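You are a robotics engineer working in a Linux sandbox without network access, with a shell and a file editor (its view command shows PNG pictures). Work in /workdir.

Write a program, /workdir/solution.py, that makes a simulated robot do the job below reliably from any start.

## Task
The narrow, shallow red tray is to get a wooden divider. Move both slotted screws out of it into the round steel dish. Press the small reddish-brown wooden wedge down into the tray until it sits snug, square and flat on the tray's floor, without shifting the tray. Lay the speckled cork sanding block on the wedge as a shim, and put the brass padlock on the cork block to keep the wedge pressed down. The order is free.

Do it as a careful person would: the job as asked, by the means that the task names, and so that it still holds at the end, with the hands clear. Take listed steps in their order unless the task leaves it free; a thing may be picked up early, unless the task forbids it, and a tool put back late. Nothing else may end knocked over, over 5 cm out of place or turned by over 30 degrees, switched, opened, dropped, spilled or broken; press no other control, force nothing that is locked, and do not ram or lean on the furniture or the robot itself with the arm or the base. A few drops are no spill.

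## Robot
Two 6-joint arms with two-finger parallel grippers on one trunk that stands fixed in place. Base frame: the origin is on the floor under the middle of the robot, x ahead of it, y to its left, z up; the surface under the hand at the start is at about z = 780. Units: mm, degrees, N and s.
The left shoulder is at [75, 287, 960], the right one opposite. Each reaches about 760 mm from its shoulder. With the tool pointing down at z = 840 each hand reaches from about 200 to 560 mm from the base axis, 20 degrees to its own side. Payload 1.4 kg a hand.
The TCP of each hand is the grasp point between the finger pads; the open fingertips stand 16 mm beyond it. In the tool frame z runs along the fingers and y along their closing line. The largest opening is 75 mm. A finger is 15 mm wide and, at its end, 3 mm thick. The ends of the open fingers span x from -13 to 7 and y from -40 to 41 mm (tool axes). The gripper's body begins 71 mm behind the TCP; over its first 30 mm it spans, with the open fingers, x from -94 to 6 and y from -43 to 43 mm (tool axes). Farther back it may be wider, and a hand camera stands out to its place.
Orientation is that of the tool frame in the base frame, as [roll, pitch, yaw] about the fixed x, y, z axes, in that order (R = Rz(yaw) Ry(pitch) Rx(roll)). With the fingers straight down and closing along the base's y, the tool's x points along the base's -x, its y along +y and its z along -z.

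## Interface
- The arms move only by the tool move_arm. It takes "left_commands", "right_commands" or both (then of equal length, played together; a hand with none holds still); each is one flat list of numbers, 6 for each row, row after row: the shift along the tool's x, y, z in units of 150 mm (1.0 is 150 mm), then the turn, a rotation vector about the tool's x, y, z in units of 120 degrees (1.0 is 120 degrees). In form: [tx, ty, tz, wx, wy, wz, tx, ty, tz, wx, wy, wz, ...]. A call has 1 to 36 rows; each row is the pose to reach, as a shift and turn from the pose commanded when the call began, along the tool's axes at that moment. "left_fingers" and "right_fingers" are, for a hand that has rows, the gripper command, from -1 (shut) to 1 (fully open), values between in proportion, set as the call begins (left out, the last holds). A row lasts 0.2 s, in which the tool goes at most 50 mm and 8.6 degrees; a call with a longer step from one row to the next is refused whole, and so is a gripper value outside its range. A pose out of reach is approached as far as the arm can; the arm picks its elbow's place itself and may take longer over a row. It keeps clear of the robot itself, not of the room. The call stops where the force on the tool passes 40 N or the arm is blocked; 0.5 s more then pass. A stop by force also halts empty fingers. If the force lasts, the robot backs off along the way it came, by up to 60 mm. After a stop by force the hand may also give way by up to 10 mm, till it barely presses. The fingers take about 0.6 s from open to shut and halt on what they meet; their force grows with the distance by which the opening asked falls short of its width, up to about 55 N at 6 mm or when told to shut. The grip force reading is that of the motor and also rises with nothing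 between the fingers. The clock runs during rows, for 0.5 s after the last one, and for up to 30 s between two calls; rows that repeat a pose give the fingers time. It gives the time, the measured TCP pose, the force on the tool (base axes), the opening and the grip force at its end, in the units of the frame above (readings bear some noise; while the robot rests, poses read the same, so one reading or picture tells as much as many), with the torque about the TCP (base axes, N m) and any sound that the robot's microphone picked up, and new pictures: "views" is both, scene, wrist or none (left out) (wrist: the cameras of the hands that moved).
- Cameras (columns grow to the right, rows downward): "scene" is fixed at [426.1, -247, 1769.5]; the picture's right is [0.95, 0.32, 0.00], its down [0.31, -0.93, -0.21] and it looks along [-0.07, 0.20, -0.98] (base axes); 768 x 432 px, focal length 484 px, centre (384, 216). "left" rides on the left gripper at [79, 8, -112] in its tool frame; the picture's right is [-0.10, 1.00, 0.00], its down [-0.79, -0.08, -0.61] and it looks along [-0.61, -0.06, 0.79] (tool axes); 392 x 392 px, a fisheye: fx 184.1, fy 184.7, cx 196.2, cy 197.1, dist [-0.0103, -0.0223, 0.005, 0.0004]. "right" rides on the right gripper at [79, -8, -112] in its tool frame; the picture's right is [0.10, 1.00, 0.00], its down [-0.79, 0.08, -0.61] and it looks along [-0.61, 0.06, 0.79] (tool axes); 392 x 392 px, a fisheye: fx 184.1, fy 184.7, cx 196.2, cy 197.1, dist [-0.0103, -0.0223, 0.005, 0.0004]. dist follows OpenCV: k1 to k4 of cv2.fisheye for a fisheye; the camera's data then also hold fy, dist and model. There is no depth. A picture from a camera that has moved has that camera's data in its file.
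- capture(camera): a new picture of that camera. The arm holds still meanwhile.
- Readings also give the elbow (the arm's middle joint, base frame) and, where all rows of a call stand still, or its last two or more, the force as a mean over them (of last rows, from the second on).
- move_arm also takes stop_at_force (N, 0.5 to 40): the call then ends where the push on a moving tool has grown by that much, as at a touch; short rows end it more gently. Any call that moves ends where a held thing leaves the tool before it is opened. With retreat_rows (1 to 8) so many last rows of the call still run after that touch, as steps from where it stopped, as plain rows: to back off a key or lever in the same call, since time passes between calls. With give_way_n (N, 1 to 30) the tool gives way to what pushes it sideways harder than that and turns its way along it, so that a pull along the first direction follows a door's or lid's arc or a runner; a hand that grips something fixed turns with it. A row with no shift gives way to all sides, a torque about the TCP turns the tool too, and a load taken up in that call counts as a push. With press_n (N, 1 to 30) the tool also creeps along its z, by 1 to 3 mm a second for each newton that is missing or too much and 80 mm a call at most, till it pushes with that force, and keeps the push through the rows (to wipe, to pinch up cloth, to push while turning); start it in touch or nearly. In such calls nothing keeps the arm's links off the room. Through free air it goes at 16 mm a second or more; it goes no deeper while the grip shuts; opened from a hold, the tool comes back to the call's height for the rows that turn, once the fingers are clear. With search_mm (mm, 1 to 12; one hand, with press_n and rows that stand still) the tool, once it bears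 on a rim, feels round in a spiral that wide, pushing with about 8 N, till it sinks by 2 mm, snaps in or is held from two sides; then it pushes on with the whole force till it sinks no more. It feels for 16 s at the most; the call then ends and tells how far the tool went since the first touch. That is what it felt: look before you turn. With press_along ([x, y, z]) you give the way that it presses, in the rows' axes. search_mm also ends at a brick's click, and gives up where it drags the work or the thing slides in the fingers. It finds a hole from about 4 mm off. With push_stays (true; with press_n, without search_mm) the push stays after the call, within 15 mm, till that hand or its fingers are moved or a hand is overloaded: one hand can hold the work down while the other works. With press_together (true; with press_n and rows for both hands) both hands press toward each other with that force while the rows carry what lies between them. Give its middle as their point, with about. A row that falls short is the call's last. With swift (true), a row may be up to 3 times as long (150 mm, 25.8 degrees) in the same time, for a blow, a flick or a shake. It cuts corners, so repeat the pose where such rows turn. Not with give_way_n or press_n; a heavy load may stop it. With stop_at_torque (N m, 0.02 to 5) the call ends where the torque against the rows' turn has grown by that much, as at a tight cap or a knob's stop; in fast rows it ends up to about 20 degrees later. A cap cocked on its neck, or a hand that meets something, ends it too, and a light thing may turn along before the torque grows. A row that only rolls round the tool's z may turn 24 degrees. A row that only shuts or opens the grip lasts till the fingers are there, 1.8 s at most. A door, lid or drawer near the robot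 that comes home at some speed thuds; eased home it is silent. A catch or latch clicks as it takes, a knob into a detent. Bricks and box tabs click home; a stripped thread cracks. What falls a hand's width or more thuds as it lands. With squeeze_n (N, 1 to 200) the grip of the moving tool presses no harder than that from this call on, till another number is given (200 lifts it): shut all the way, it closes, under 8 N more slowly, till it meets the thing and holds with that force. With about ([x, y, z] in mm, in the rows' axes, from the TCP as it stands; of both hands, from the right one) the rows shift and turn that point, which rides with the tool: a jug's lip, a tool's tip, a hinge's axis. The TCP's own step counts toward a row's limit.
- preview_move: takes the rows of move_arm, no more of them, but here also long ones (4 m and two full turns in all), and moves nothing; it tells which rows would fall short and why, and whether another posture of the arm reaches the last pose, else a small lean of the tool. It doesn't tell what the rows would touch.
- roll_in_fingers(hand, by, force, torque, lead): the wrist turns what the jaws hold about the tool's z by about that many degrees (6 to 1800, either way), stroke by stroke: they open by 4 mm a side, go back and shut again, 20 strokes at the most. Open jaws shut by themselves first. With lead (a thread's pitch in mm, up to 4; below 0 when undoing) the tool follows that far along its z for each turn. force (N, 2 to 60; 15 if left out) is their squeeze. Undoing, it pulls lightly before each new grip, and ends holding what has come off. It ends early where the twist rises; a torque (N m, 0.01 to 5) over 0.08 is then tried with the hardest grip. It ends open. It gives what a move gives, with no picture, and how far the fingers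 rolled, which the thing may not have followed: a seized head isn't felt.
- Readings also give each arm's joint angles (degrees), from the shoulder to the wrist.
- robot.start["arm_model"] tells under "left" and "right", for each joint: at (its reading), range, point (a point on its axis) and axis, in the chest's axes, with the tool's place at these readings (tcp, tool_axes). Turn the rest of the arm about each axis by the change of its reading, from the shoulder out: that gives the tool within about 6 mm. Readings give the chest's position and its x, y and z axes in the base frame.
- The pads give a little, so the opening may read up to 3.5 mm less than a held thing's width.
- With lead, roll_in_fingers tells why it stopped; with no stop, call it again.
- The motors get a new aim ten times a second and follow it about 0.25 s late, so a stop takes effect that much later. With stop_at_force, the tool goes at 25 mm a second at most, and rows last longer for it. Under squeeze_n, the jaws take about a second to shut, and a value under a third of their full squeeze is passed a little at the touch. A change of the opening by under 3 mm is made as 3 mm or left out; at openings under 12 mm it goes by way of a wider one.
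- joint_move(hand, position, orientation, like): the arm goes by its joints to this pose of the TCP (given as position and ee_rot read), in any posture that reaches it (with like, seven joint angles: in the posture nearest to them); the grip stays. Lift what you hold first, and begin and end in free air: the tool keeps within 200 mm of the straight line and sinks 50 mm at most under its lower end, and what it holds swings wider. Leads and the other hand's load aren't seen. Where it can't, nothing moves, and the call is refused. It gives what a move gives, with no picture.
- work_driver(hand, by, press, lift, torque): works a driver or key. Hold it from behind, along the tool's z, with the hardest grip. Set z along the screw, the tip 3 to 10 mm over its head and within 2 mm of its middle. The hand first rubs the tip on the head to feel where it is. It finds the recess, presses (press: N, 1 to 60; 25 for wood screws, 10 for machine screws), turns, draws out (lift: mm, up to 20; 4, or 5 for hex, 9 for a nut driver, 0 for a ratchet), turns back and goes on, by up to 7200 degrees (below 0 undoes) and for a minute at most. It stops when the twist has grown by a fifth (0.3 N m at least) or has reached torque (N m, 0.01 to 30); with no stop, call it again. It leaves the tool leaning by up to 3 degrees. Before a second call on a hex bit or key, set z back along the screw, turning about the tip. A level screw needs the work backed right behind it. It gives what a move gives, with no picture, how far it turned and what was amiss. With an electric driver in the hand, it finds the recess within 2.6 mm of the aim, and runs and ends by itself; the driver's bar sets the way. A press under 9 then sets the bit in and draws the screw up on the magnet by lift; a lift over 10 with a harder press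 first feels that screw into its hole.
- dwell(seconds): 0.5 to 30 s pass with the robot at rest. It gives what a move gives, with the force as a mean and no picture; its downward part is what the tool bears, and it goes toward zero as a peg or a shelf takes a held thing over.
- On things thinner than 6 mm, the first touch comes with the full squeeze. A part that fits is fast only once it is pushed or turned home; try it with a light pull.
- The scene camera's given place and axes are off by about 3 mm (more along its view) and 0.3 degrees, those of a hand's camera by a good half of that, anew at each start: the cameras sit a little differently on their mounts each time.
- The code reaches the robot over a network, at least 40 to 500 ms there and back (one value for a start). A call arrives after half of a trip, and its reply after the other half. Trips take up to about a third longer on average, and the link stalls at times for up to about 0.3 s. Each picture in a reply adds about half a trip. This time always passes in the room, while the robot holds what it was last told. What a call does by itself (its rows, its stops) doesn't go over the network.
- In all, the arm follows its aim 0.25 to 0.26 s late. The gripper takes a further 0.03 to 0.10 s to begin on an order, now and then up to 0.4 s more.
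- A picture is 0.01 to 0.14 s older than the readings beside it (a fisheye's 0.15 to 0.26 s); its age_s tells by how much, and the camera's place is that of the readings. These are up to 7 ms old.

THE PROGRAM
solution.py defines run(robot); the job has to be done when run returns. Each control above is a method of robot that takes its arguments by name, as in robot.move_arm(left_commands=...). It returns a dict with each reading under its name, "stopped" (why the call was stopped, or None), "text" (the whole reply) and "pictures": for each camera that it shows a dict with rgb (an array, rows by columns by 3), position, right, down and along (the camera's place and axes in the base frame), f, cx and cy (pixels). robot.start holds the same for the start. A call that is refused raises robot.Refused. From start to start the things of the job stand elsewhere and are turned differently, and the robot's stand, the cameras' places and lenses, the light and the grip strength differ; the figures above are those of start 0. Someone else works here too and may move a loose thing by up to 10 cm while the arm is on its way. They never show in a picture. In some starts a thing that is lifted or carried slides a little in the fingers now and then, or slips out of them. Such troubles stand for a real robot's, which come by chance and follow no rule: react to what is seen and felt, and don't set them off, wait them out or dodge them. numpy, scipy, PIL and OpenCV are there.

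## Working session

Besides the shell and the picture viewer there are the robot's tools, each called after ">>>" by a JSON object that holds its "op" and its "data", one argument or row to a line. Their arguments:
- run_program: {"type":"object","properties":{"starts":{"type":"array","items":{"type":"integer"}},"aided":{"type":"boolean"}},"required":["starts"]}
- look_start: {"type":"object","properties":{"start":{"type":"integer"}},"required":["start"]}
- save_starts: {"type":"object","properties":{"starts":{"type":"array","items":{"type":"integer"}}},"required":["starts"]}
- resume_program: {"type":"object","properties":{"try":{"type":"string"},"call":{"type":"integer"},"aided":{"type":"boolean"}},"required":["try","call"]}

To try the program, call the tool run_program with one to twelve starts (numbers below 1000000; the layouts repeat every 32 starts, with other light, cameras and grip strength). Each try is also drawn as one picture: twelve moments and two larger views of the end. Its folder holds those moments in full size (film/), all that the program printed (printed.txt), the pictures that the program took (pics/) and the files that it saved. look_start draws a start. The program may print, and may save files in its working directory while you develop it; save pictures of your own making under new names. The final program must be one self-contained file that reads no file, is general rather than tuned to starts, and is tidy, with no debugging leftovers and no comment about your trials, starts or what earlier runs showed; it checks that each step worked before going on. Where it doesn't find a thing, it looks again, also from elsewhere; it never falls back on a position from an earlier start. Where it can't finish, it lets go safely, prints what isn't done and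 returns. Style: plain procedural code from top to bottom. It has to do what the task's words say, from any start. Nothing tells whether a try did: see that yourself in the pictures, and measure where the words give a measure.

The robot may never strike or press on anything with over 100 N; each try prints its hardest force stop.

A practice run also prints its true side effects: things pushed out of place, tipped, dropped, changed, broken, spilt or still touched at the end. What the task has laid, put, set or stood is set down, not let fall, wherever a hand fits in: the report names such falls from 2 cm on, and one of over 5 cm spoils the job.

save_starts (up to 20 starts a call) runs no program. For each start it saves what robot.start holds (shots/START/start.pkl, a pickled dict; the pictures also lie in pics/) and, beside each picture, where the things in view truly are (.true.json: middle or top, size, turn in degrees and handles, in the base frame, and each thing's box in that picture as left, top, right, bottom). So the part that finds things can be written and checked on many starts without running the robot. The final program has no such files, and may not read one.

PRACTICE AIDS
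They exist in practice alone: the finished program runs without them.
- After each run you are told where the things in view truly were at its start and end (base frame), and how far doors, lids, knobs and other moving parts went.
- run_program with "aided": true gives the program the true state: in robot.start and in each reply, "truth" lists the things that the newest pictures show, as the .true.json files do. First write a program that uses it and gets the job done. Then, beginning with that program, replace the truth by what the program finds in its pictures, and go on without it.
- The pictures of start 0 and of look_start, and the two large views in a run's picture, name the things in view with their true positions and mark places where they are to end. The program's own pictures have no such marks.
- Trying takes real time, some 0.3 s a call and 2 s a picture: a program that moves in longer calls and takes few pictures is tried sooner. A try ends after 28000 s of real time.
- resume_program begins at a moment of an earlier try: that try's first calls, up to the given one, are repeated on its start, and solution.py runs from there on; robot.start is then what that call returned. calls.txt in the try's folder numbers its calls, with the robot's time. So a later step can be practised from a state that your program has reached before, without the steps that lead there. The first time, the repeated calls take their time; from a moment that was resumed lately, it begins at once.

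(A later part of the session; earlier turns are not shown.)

View /tmp/m.png

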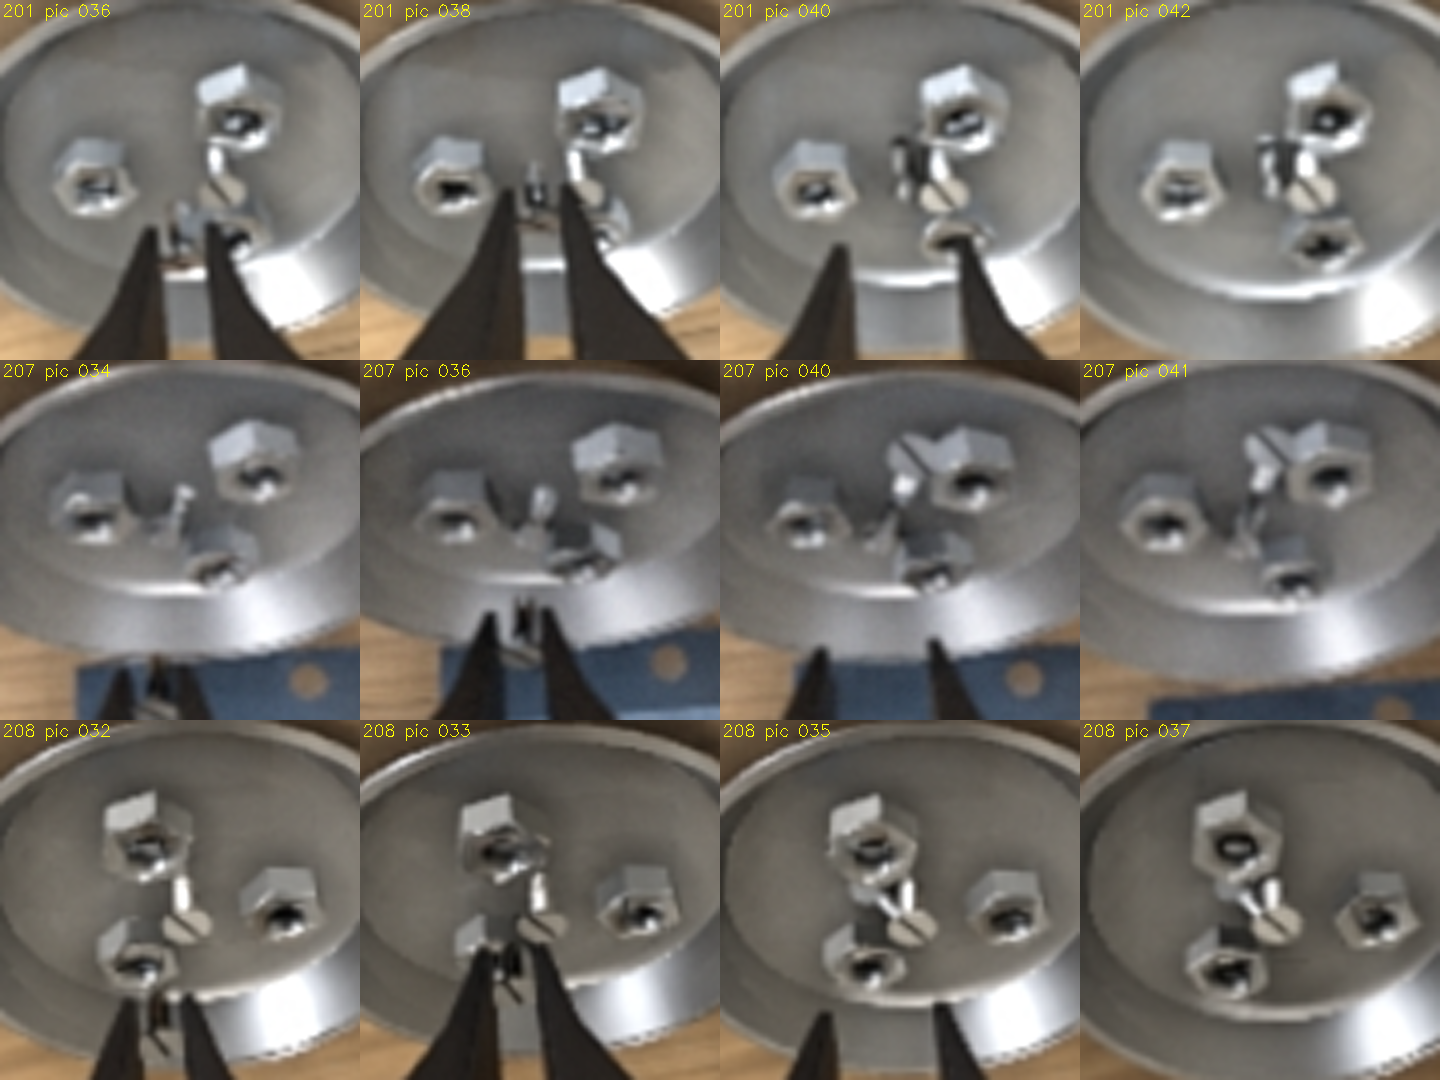

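>>> {"op": "run_program", "data": {
  "starts": [212,213,214,215,216,217,218,219,220,221]
}}

```text
start 212: the program ran to its end; ended at 238 s after 81 calls; force stops 0; side effects: none; picture: runs/037_start212/film.png
truly, at the start (base frame, mm): steel dish middle [493.0, 273.0, 790.0], turned -2.0 degrees; wood offcut middle [397.0, -104.0, 789.0], turned -88.0 degrees; screw tray top [447.0, 19.0, 784.0], turned -102.0 degrees; sanding block middle [449.0, -234.0, 795.0], turned -52.0 degrees; padlock middle [339.0, 0.0, 787.0], turned -74.0 degrees; red screw tray middle [447.0, 19.0, 786.0], turned -102.0 degrees; stay nut middle [482.0, 255.0, 788.0], turned 48.0 degrees; stay nut middle [483.0, 291.0, 788.0], turned 23.0 degrees; stay nut middle [514.0, 272.0, 788.0], turned -2.0 degrees; middle bench drawer middle [440.0, 110.0, 650.0], slid to 0.0 (shut 0.0, open 328.0); hardwood block middle [640.0, -335.0, 805.0], turned -177.0 degrees; near latch rod of the blue locker door middle [662.0, 312.0, 793.0], slid to 0.0 (shut 0.0, open 16.0)
truly, at the end (base frame, mm): steel dish middle [493.0, 273.0, 790.0], turned -2.0 degrees; wood offcut middle [445.0, 15.0, 793.0], turned -11.0 degrees; screw tray top [447.0, 19.0, 784.0], turned -102.0 degrees; sanding block middle [442.0, 17.0, 817.0], turned 78.0 degrees; padlock middle [449.0, 16.0, 839.0], turned -102.0 degrees; stay nut middle [483.0, 291.0, 788.0], turned 23.0 degrees; stay nut middle [482.0, 255.0, 788.0], turned 48.0 degrees; stay nut middle [514.0, 272.0, 788.0], turned -2.0 degrees; right bench drawer middle [440.0, -384.0, 650.0], slid to 0.0 (shut 0.0, open 328.0); punch middle [660.0, -435.0, 791.0], turned -3.0 degrees; left bench drawer middle [441.0, 603.0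, 650.0], slid to 0.0 (shut 0.0, open 328.0); hardwood block middle [640.0, -335.0, 805.0], turned -177.0 degrees
truly, parts that move: middle bench drawer slides from 0 (shut) to 328 (open) mm: 0 at the start, 0 to 0 on the way, 0 at the end; near latch rod of the blue locker door slides from 0 (shut) to 16 (open) mm: 0 at the start, 0 to 0 on the way, 0 at the end; left bench drawer slides from 0 (shut) to 328 (open) mm: 0 at the start, 0 to 0 on the way, 0 at the end; right bench drawer slides from 0 (shut) to 328 (open) mm: 0 at the start, 0 to 0 on the way, 0 at the end; latch spindle of the blue locker door turns from 0 (shut) to 60 (open) degrees: 0 at the start, 0 to 0 on the way, 0 at the end
The job is done.

start 213: the program ran to its end; ended at 295 s after 85 calls; force stops 0; side effects: none; picture: runs/037_start213/film.png
truly, at the start (base frame, mm): slotted screw middle [595.0, -34.0, 791.0], turned 157.0 degrees; steel dish middle [541.0, 126.0, 790.0], turned 173.0 degrees; slotted screw middle [554.0, -16.0, 791.0], turned 157.0 degrees; wood offcut middle [418.0, -83.0, 789.0], turned -178.0 degrees; screw tray top [577.0, -26.0, 784.0], turned 157.0 degrees; sanding block middle [435.0, -175.0, 795.0], turned -159.0 degrees; padlock middle [424.0, 0.0, 787.0], turned 36.0 degrees; stay nut middle [520.0, 128.0, 788.0], turned 173.0 degrees; stay nut middle [549.0, 106.0, 788.0], turned -162.0 degrees; stay nut middle [554.0, 143.0, 788.0], turned -137.0 degrees; red screw tray middle [577.0, -26.0, 786.0], turned 157.0 degrees; middle bench drawer middle [490.0, 110.0, 650.0], slid to 0.0 (shut 0.0, open 328.0)
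truly, at the end (base frame, mm): slotted screw middle [544.0, 130.0, 787.0], turned -141.0 degrees; steel dish middle [541.0, 126.0, 790.0], turned 173.0 degrees; wood offcut middle [577.0, -25.0, 793.0], turned -113.0 degrees; screw tray top [577.0, -26.0, 784.0], turned 157.0 degrees; sanding block middle [580.0, -22.0, 817.0], turned -160.0 degrees; padlock middle [574.0, -20.0, 839.0], turned 69.0 degrees; right bench drawer middle [490.0, -384.0, 650.0], slid to 0.0 (shut 0.0, open 328.0); left bench drawer middle [491.0, 603.0, 650.0], slid to 0.0 (shut 0.0, open 328.0)
truly, parts that move: middle bench drawer slides from 0 (shut) to 328 (open) mm: 0 at the start, 0 to 0 on the way, 0 at the end; left bench drawer slides from 0 (shut) to 328 (open) mm: 0 at the start, 0 to 0 on the way, 0 at the end; right bench drawer slides from 0 (shut) to 328 (open) mm: 0 at the start, 0 to 0 on the way, 0 at the end; near latch rod of the blue locker door slides from 0 (shut) to 16 (open) mm: 0 at the start, 0 to 0 on the way, 0 at the end; latch spindle of the blue locker door turns from 0 (shut) to 60 (open) degrees: 0 at the start, 0 to 0 on the way, 0 at the end
The job is done.

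start 214: the program ran to its end; ended at 242 s after 79 calls; force stops 0; side effects: none; picture: runs/037_start214/film.png
truly, at the start (base frame, mm): steel dish middle [518.0, 76.0, 790.0], turned -17.0 degrees; wood offcut middle [400.0, -68.0, 789.0], turned -82.0 degrees; screw tray top [549.0, -118.0, 784.0], turned -116.0 degrees; sanding block middle [442.0, -339.0, 795.0], turned -34.0 degrees; padlock middle [407.0, 120.0, 787.0], turned 7.0 degrees; stay nut middle [503.0, 61.0, 788.0], turned 33.0 degrees; stay nut middle [513.0, 96.0, 788.0], turned 8.0 degrees; stay nut middle [538.0, 70.0, 788.0], turned -17.0 degrees; red screw tray middle [549.0, -118.0, 786.0], turned -116.0 degrees; middle bench drawer middle [490.0, 10.0, 650.0], slid to 0.0 (shut 0.0, open 328.0)
truly, at the end (base frame, mm): steel dish middle [518.0, 76.0, 790.0], turned -17.0 degrees; wood offcut middle [553.0, -120.0, 793.0], turned -25.0 degrees; screw tray top [550.0, -118.0, 784.0], turned -116.0 degrees; sanding block middle [553.0, -117.0, 817.0], turned 20.0 degrees; padlock middle [551.0, -112.0, 839.0], turned -26.0 degrees; right bench drawer middle [490.0, -484.0, 650.0], slid to 0.0 (shut 0.0, open 328.0); left bench drawer middle [491.0, 503.0, 650.0], slid to 0.0 (shut 0.0, open 328.0)
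truly, parts that move: middle bench drawer slides from 0 (shut) to 328 (open) mm: 0 at the start, 0 to 0 on the way, 0 at the end; left bench drawer slides from 0 (shut) to 328 (open) mm: 0 at the start, 0 to 0 on the way, 0 at the end; right bench drawer slides from 0 (shut) to 328 (open) mm: 0 at the start, 0 to 0 on the way, 0 at the end; near latch rod of the blue locker door slides from 0 (shut) to 16 (open) mm: 0 at the start, 0 to 0 on the way, 0 at the end; latch spindle of the blue locker door turns from 0 (shut) to 60 (open) degrees: 0 at the start, 0 to 0 on the way, 0 at the end
The job is done.

start 215: the program ran to its end; ended at 210 s after 77 calls; force stops 0; side effects: none; picture: runs/037_start215/film.png
truly, at the start (base frame, mm): slotted screw middle [541.0, -150.0, 791.0], turned 43.0 degrees; steel dish middle [491.0, 142.0, 790.0], turned 58.0 degrees; slotted screw middle [574.0, -119.0, 791.0], turned 43.0 degrees; wood offcut middle [426.0, -152.0, 789.0], turned 3.0 degrees; screw tray top [556.0, -136.0, 784.0], turned 43.0 degrees; sanding block middle [453.0, -277.0, 795.0], turned -167.0 degrees; padlock middle [560.0, -3.0, 787.0], turned 101.0 degrees; stay nut middle [470.0, 142.0, 788.0], turned 83.0 degrees; stay nut middle [501.0, 123.0, 788.0], turned 108.0 degrees; stay nut middle [502.0, 160.0, 788.0], turned 58.0 degrees; red screw tray middle [556.0, -136.0, 786.0], turned 43.0 degrees; middle bench drawer middle [490.0, 10.0, 650.0], slid to 0.0 (shut 0.0, open 328.0)
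truly, at the end (base frame, mm): slotted screw middle [482.0, 141.0, 790.0], turned 77.0 degrees; steel dish middle [491.0, 142.0, 790.0], turned 58.0 degrees; slotted screw middle [493.0, 137.0, 791.0], turned 72.0 degrees; wood offcut middle [557.0, -136.0, 793.0], turned -47.0 degrees; screw tray top [557.0, -136.0, 784.0], turned 43.0 degrees; sanding block middle [556.0, -133.0, 817.0], turned -137.0 degrees; padlock middle [545.0, -138.0, 839.0], turned 133.0 degrees; right bench drawer middle [490.0, -484.0, 650.0], slid to 0.0 (shut 0.0, open 328.0); left bench drawer middle [491.0, 503.0, 650.0], slid to 0.0 (shut 0.0, open 328.0); stay nut middle [470.0, 142.0, 788.0], turned 83.0 degrees; stay nut middle [502.0, 160.0, 788.0], turned 58.0 degrees; stay nut middle [501.0, 123.0, 788.0], turned 108.0 degrees
truly, parts that move: middle bench drawer slides from 0 (shut) to 328 (open) mm: 0 at the start, 0 to 0 on the way, 0 at the end; left bench drawer slides from 0 (shut) to 328 (open) mm: 0 at the start, 0 to 0 on the way, 0 at the end; right bench drawer slides from 0 (shut) to 328 (open) mm: 0 at the start, 0 to 0 on the way, 0 at the end; near latch rod of the blue locker door slides from 0 (shut) to 16 (open) mm: 0 at the start, 0 to 0 on the way, 0 at the end
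The job is done.

start 216: the program ran to its end; ended at 325 s after 101 calls; force stops 0; side effects: none; picture: runs/037_start216/film.png
truly, at the start (base frame, mm): slotted screw middle [550.0, -13.0, 791.0], turned -24.0 degrees; steel dish middle [506.0, 220.0, 790.0], turned -115.0 degrees; slotted screw middle [591.0, -31.0, 791.0], turned -24.0 degrees; wood offcut middle [389.0, -169.0, 789.0], turned -120.0 degrees; screw tray top [568.0, -21.0, 784.0], turned -24.0 degrees; sanding block middle [534.0, -156.0, 795.0], turned 82.0 degrees; padlock middle [382.0, -26.0, 787.0], turned 35.0 degrees; stay nut middle [497.0, 201.0, 788.0], turned -115.0 degrees; stay nut middle [494.0, 237.0, 788.0], turned -65.0 degrees; stay nut middle [527.0, 222.0, 788.0], turned -90.0 degrees; red screw tray middle [568.0, -21.0, 786.0], turned -24.0 degrees; middle bench drawer middle [490.0, 110.0, 650.0], slid to 0.0 (shut 0.0, open 328.0)
truly, at the end (base frame, mm): slotted screw middle [515.0, 208.0, 787.0], turned 35.0 degrees; steel dish middle [506.0, 220.0, 790.0], turned -115.0 degrees; slotted screw middle [503.0, 223.0, 787.0], turned 103.0 degrees; wood offcut middle [567.0, -22.0, 793.0], turned -115.0 degrees; screw tray top [568.0, -21.0, 784.0], turned -24.0 degrees; sanding block middle [575.0, -21.0, 817.0], turned 20.0 degrees; padlock middle [564.0, -18.0, 839.0], turned 68.0 degrees; stay nut middle [494.0, 237.0, 788.0], turned -65.0 degrees; stay nut middle [497.0, 201.0, 788.0], turned -115.0 degrees; stay nut middle [527.0, 222.0, 788.0], turned -90.0 degrees; right bench drawer middle [490.0, -384.0, 650.0], slid to 0.0 (shut 0.0, open 328.0); left bench drawer middle [491.0, 603.0, 650.0], slid to 0.0 (shut 0.0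, open 328.0)
truly, parts that move: middle bench drawer slides from 0 (shut) to 328 (open) mm: 0 at the start, 0 to 0 on the way, 0 at the end; left bench drawer slides from 0 (shut) to 328 (open) mm: 0 at the start, 0 to 0 on the way, 0 at the end; right bench drawer slides from 0 (shut) to 328 (open) mm: 0 at the start, 0 to 0 on the way, 0 at the end; near latch rod of the blue locker door slides from 0 (shut) to 16 (open) mm: 0 at the start, 0 to 0 on the way, 0 at the end; latch spindle of the blue locker door turns from 0 (shut) to 60 (open) degrees: 0 at the start, 0 to 0 on the way, 0 at the end
The job is done.

start 217: the program ran to its end; ended at 259 s after 85 calls; force stops 0; side effects: none; picture: runs/037_start217/film.png
truly, at the start (base frame, mm): steel dish middle [487.0, 221.0, 790.0], turned 124.0 degrees; wood offcut middle [503.0, -125.0, 789.0], turned 3.0 degrees; screw tray top [566.0, 33.0, 784.0], turned -92.0 degrees; sanding block middle [484.0, -310.0, 795.0], turned -127.0 degrees; padlock middle [468.0, -13.0, 787.0], turned -82.0 degrees; stay nut middle [478.0, 202.0, 788.0], turned 149.0 degrees; stay nut middle [475.0, 238.0, 788.0], turned 124.0 degrees; stay nut middle [508.0, 222.0, 788.0], turned 174.0 degrees; red screw tray middle [566.0, 33.0, 786.0], turned -92.0 degrees; middle bench drawer middle [490.0, 60.0, 650.0], slid to 0.0 (shut 0.0, open 328.0)
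truly, at the end (base frame, mm): steel dish middle [487.0, 221.0, 790.0], turned 124.0 degrees; wood offcut middle [567.0, 32.0, 793.0], turned -2.0 degrees; screw tray top [567.0, 33.0, 784.0], turned -92.0 degrees; sanding block middle [563.0, 33.0, 817.0], turned -153.0 degrees; padlock middle [569.0, 34.0, 839.0], turned -93.0 degrees; stay nut middle [475.0, 238.0, 788.0], turned 124.0 degrees; stay nut middle [478.0, 202.0, 788.0], turned 149.0 degrees; stay nut middle [508.0, 222.0, 788.0], turned 174.0 degrees; right bench drawer middle [490.0, -434.0, 650.0], slid to 0.0 (shut 0.0, open 328.0); left bench drawer middle [491.0, 553.0, 650.0], slid to 0.0 (shut 0.0, open 328.0)
truly, parts that move: middle bench drawer slides from 0 (shut) to 328 (open) mm: 0 at the start, 0 to 0 on the way, 0 at the end; left bench drawer slides from 0 (shut) to 328 (open) mm: 0 at the start, 0 to 0 on the way, 0 at the end; right bench drawer slides from 0 (shut) to 328 (open) mm: 0 at the start, 0 to 0 on the way, 0 at the end; near latch rod of the blue locker door slides from 0 (shut) to 16 (open) mm: 0 at the start, 0 to 0 on the way, 0 at the end; latch spindle of the blue locker door turns from 0 (shut) to 60 (open) degrees: 0 at the start, 0 to 0 on the way, 0 at the end
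The job is done.

start 218: the program ran to its end; ended at 280 s after 94 calls; force stops 0; side effects: none; picture: runs/037_start218/film.png
truly, at the start (base frame, mm): steel dish middle [530.0, 113.0, 790.0], turned -9.0 degrees; wood offcut middle [365.0, -59.0, 789.0], turned -152.0 degrees; screw tray top [578.0, -100.0, 784.0], turned 127.0 degrees; sanding block middle [542.0, -292.0, 795.0], turned -95.0 degrees; padlock middle [449.0, 236.0, 787.0], turned -163.0 degrees; stay nut middle [517.0, 96.0, 788.0], turned 41.0 degrees; stay nut middle [522.0, 132.0, 788.0], turned 16.0 degrees; stay nut middle [551.0, 110.0, 788.0], turned -9.0 degrees; middle bench drawer middle [490.0, 110.0, 650.0], slid to 0.0 (shut 0.0, open 328.0); red screw tray middle [578.0, -100.0, 786.0], turned 127.0 degrees; right bench drawer middle [490.0, -384.0, 650.0], slid to 0.0 (shut 0.0, open 328.0)
truly, at the end (base frame, mm): steel dish middle [530.0, 113.0, 790.0], turned -9.0 degrees; wood offcut middle [575.0, -102.0, 793.0], turned -143.0 degrees; screw tray top [577.0, -101.0, 784.0], turned 127.0 degrees; sanding block middle [577.0, -102.0, 817.0], turned -143.0 degrees; padlock middle [581.0, -100.0, 839.0], turned -127.0 degrees; right bench drawer middle [490.0, -384.0, 650.0], slid to 0.0 (shut 0.0, open 328.0); left bench drawer middle [491.0, 603.0, 650.0], slid to 0.0 (shut 0.0, open 328.0); stay nut middle [522.0, 132.0, 788.0], turned 16.0 degrees
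truly, parts that move: middle bench drawer slides from 0 (shut) to 328 (open) mm: 0 at the start, 0 to 0 on the way, 0 at the end; right bench drawer slides from 0 (shut) to 328 (open) mm: 0 at the start, 0 to 0 on the way, 0 at the end; left bench drawer slides from 0 (shut) to 328 (open) mm: 0 at the start, 0 to 0 on the way, 0 at the end; near latch rod of the blue locker door slides from 0 (shut) to 16 (open) mm: 0 at the start, 0 to 0 on the way, 0 at the end; latch spindle of the blue locker door turns from 0 (shut) to 60 (open) degrees: 0 at the start, 0 to 0 on the way, 0 at the end
The job is done.

start 219: the program ran to its end; ended at 252 s after 85 calls; force stops 0; side effects: none; picture: runs/037_start219/film.png
truly, at the start (base frame, mm): steel dish middle [513.0, 33.0, 790.0], turned 65.0 degrees; wood offcut middle [377.0, -252.0, 789.0], turned -96.0 degrees; screw tray top [507.0, -141.0, 784.0], turned -170.0 degrees; sanding block middle [466.0, -360.0, 795.0], turned -81.0 degrees; padlock middle [383.0, 104.0, 787.0], turned 112.0 degrees; red screw tray middle [507.0, -141.0, 786.0], turned -170.0 degrees; stay nut middle [492.0, 31.0, 788.0], turned 90.0 degrees; stay nut middle [522.0, 52.0, 788.0], turned 65.0 degrees; stay nut middle [525.0, 16.0, 788.0], turned 115.0 degrees; middle bench drawer middle [440.0, 10.0, 650.0], slid to 0.0 (shut 0.0, open 328.0); hardwood block middle [640.0, -435.0, 805.0], turned -177.0 degrees; right bench drawer middle [440.0, -484.0, 650.0], slid to 0.0 (shut 0.0, open 328.0)
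truly, at the end (base frame, mm): steel dish middle [513.0, 33.0, 790.0], turned 65.0 degrees; wood offcut middle [504.0, -141.0, 793.0], turned -79.0 degrees; screw tray top [506.0, -141.0, 784.0], turned -170.0 degrees; sanding block middle [503.0, -139.0, 817.0], turned -80.0 degrees; padlock middle [495.0, -141.0, 839.0], turned 100.0 degrees; right bench drawer middle [440.0, -484.0, 650.0], slid to 0.0 (shut 0.0, open 328.0); left bench drawer middle [441.0, 503.0, 650.0], slid to 0.0 (shut 0.0, open 328.0); hardwood block middle [640.0, -435.0, 805.0], turned -177.0 degrees; punch middle [660.0, -535.0, 791.0], turned -3.0 degrees; red screw tray middle [506.0, -141.0, 786.0], turned -170.0 degrees
truly, parts that move: middle bench drawer slides from 0 (shut) to 328 (open) mm: 0 at the start, 0 to 0 on the way, 0 at the end; right bench drawer slides from 0 (shut) to 328 (open) mm: 0 at the start, 0 to 0 on the way, 0 at the end; left bench drawer slides from 0 (shut) to 328 (open) mm: 0 at the start, 0 to 0 on the way, 0 at the end; near latch rod of the blue locker door slides from 0 (shut) to 16 (open) mm: 0 at the start, 0 to 0 on the way, 0 at the end; latch spindle of the blue locker door turns from 0 (shut) to 60 (open) degrees: 0 at the start, 0 to 0 on the way, 0 at the end
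The job is done.

start 220: the program ran to its end; ended at 346 s after 119 calls; force stops 0; side effects: none; picture: runs/037_start220/film.png
truly, at the start (base frame, mm): steel dish middle [470.0, 141.0, 790.0], turned -129.0 degrees; wood offcut middle [385.0, -245.0, 789.0], turned 176.0 degrees; screw tray top [495.0, -16.0, 784.0], turned -6.0 degrees; sanding block middle [425.0, -162.0, 795.0], turned -169.0 degrees; padlock middle [355.0, 48.0, 787.0], turned -170.0 degrees; stay nut middle [457.0, 124.0, 788.0], turned -129.0 degrees; stay nut middle [462.0, 160.0, 788.0], turned -79.0 degrees; stay nut middle [491.0, 138.0, 788.0], turned -104.0 degrees; red screw tray middle [495.0, -16.0, 786.0], turned -6.0 degrees; middle bench drawer middle [440.0, 60.0, 650.0], slid to 0.0 (shut 0.0, open 328.0)
truly, at the end (base frame, mm): steel dish middle [470.0, 141.0, 790.0], turned -129.0 degrees; wood offcut middle [497.0, -11.0, 793.0], turned 85.0 degrees; screw tray top [496.0, -14.0, 784.0], turned -7.0 degrees; sanding block middle [500.0, -12.0, 817.0], turned 174.0 degrees; padlock middle [490.0, -17.0, 839.0], turned 128.0 degrees; right bench drawer middle [440.0, -434.0, 650.0], slid to 0.0 (shut 0.0, open 328.0); left bench drawer middle [441.0, 553.0, 650.0], slid to 0.0 (shut 0.0, open 328.0); stay nut middle [462.0, 160.0, 788.0], turned -79.0 degrees; punch middle [660.0, -485.0, 791.0], turned -3.0 degrees; hardwood block middle [640.0, -385.0, 805.0], turned -177.0 degrees; stay nut middle [457.0, 124.0, 788.0], turned -129.0 degrees; stay nut middle [491.0, 138.0, 788.0], turned -104.0 degrees
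truly, parts that move: middle bench drawer slides from 0 (shut) to 328 (open) mm: 0 at the start, 0 to 0 on the way, 0 at the end; left bench drawer slides from 0 (shut) to 328 (open) mm: 0 at the start, 0 to 0 on the way, 0 at the end; right bench drawer slides from 0 (shut) to 328 (open) mm: 0 at the start, 0 to 0 on the way, 0 at the end; near latch rod of the blue locker door slides from 0 (shut) to 16 (open) mm: 0 at the start, 0 to 0 on the way, 0 at the end; latch spindle of the blue locker door turns from 0 (shut) to 60 (open) degrees: 0 at the start, 0 to 0 on the way, 0 at the end
The job is done.

start 221: the program ran to its end; ended at 200 s after 76 calls; force stops 0; side effects: none; picture: runs/037_start221/film.png
truly, at the start (base frame, mm): slotted screw middle [547.0, -99.0, 791.0], turned -155.0 degrees; steel dish middle [522.0, 60.0, 790.0], turned -6.0 degrees; slotted screw middle [506.0, -118.0, 791.0], turned -155.0 degrees; wood offcut middle [485.0, -224.0, 789.0], turned -71.0 degrees; screw tray top [529.0, -107.0, 784.0], turned -155.0 degrees; sanding block middle [419.0, -353.0, 795.0], turned -91.0 degrees; padlock middle [394.0, 22.0, 787.0], turned 92.0 degrees; stay nut middle [510.0, 43.0, 788.0], turned 44.0 degrees; stay nut middle [513.0, 79.0, 788.0], turned 19.0 degrees; red screw tray middle [529.0, -107.0, 786.0], turned -155.0 degrees; stay nut middle [543.0, 58.0, 788.0], turned -6.0 degrees; middle bench drawer middle [440.0, 10.0, 650.0], slid to 0.0 (shut 0.0, open 328.0); hardwood block middle [640.0, -435.0, 805.0], turned -177.0 degrees; right bench drawer middle [440.0, -484.0, 650.0], slid to 0.0 (shut 0.0, open 328.0)
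truly, at the end (base frame, mm): slotted screw middle [514.0, 66.0, 791.0], turned -132.0 degrees; steel dish middle [522.0, 60.0, 790.0], turned -6.0 degrees; slotted screw middle [522.0, 50.0, 788.0], turned -136.0 degrees; wood offcut middle [527.0, -109.0, 793.0], turned -65.0 degrees; screw tray top [529.0, -107.0, 784.0], turned -155.0 degrees; sanding block middle [527.0, -107.0, 817.0], turned 24.0 degrees; padlock middle [521.0, -110.0, 839.0], turned 115.0 degrees; right bench drawer middle [440.0, -484.0, 650.0], slid to 0.0 (shut 0.0, open 328.0); left bench drawer middle [441.0, 503.0, 650.0], slid to 0.0 (shut 0.0, open 328.0); hardwood block middle [640.0, -435.0, 805.0], turned -177.0 degrees; punch middle [660.0, -535.0, 791.0], turned -3.0 degrees
truly, parts that move: middle bench drawer slides from 0 (shut) to 328 (open) mm: 0 at the start, 0 to 0 on the way, 0 at the end; right bench drawer slides from 0 (shut) to 328 (open) mm: 0 at the start, 0 to 0 on the way, 0 at the end; left bench drawer slides from 0 (shut) to 328 (open) mm: 0 at the start, 0 to 0 on the way, 0 at the end; near latch rod of the blue locker door slides from 0 (shut) to 16 (open) mm: 0 at the start, 0 to 0 on the way, 0 at the end
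The job is done.
```

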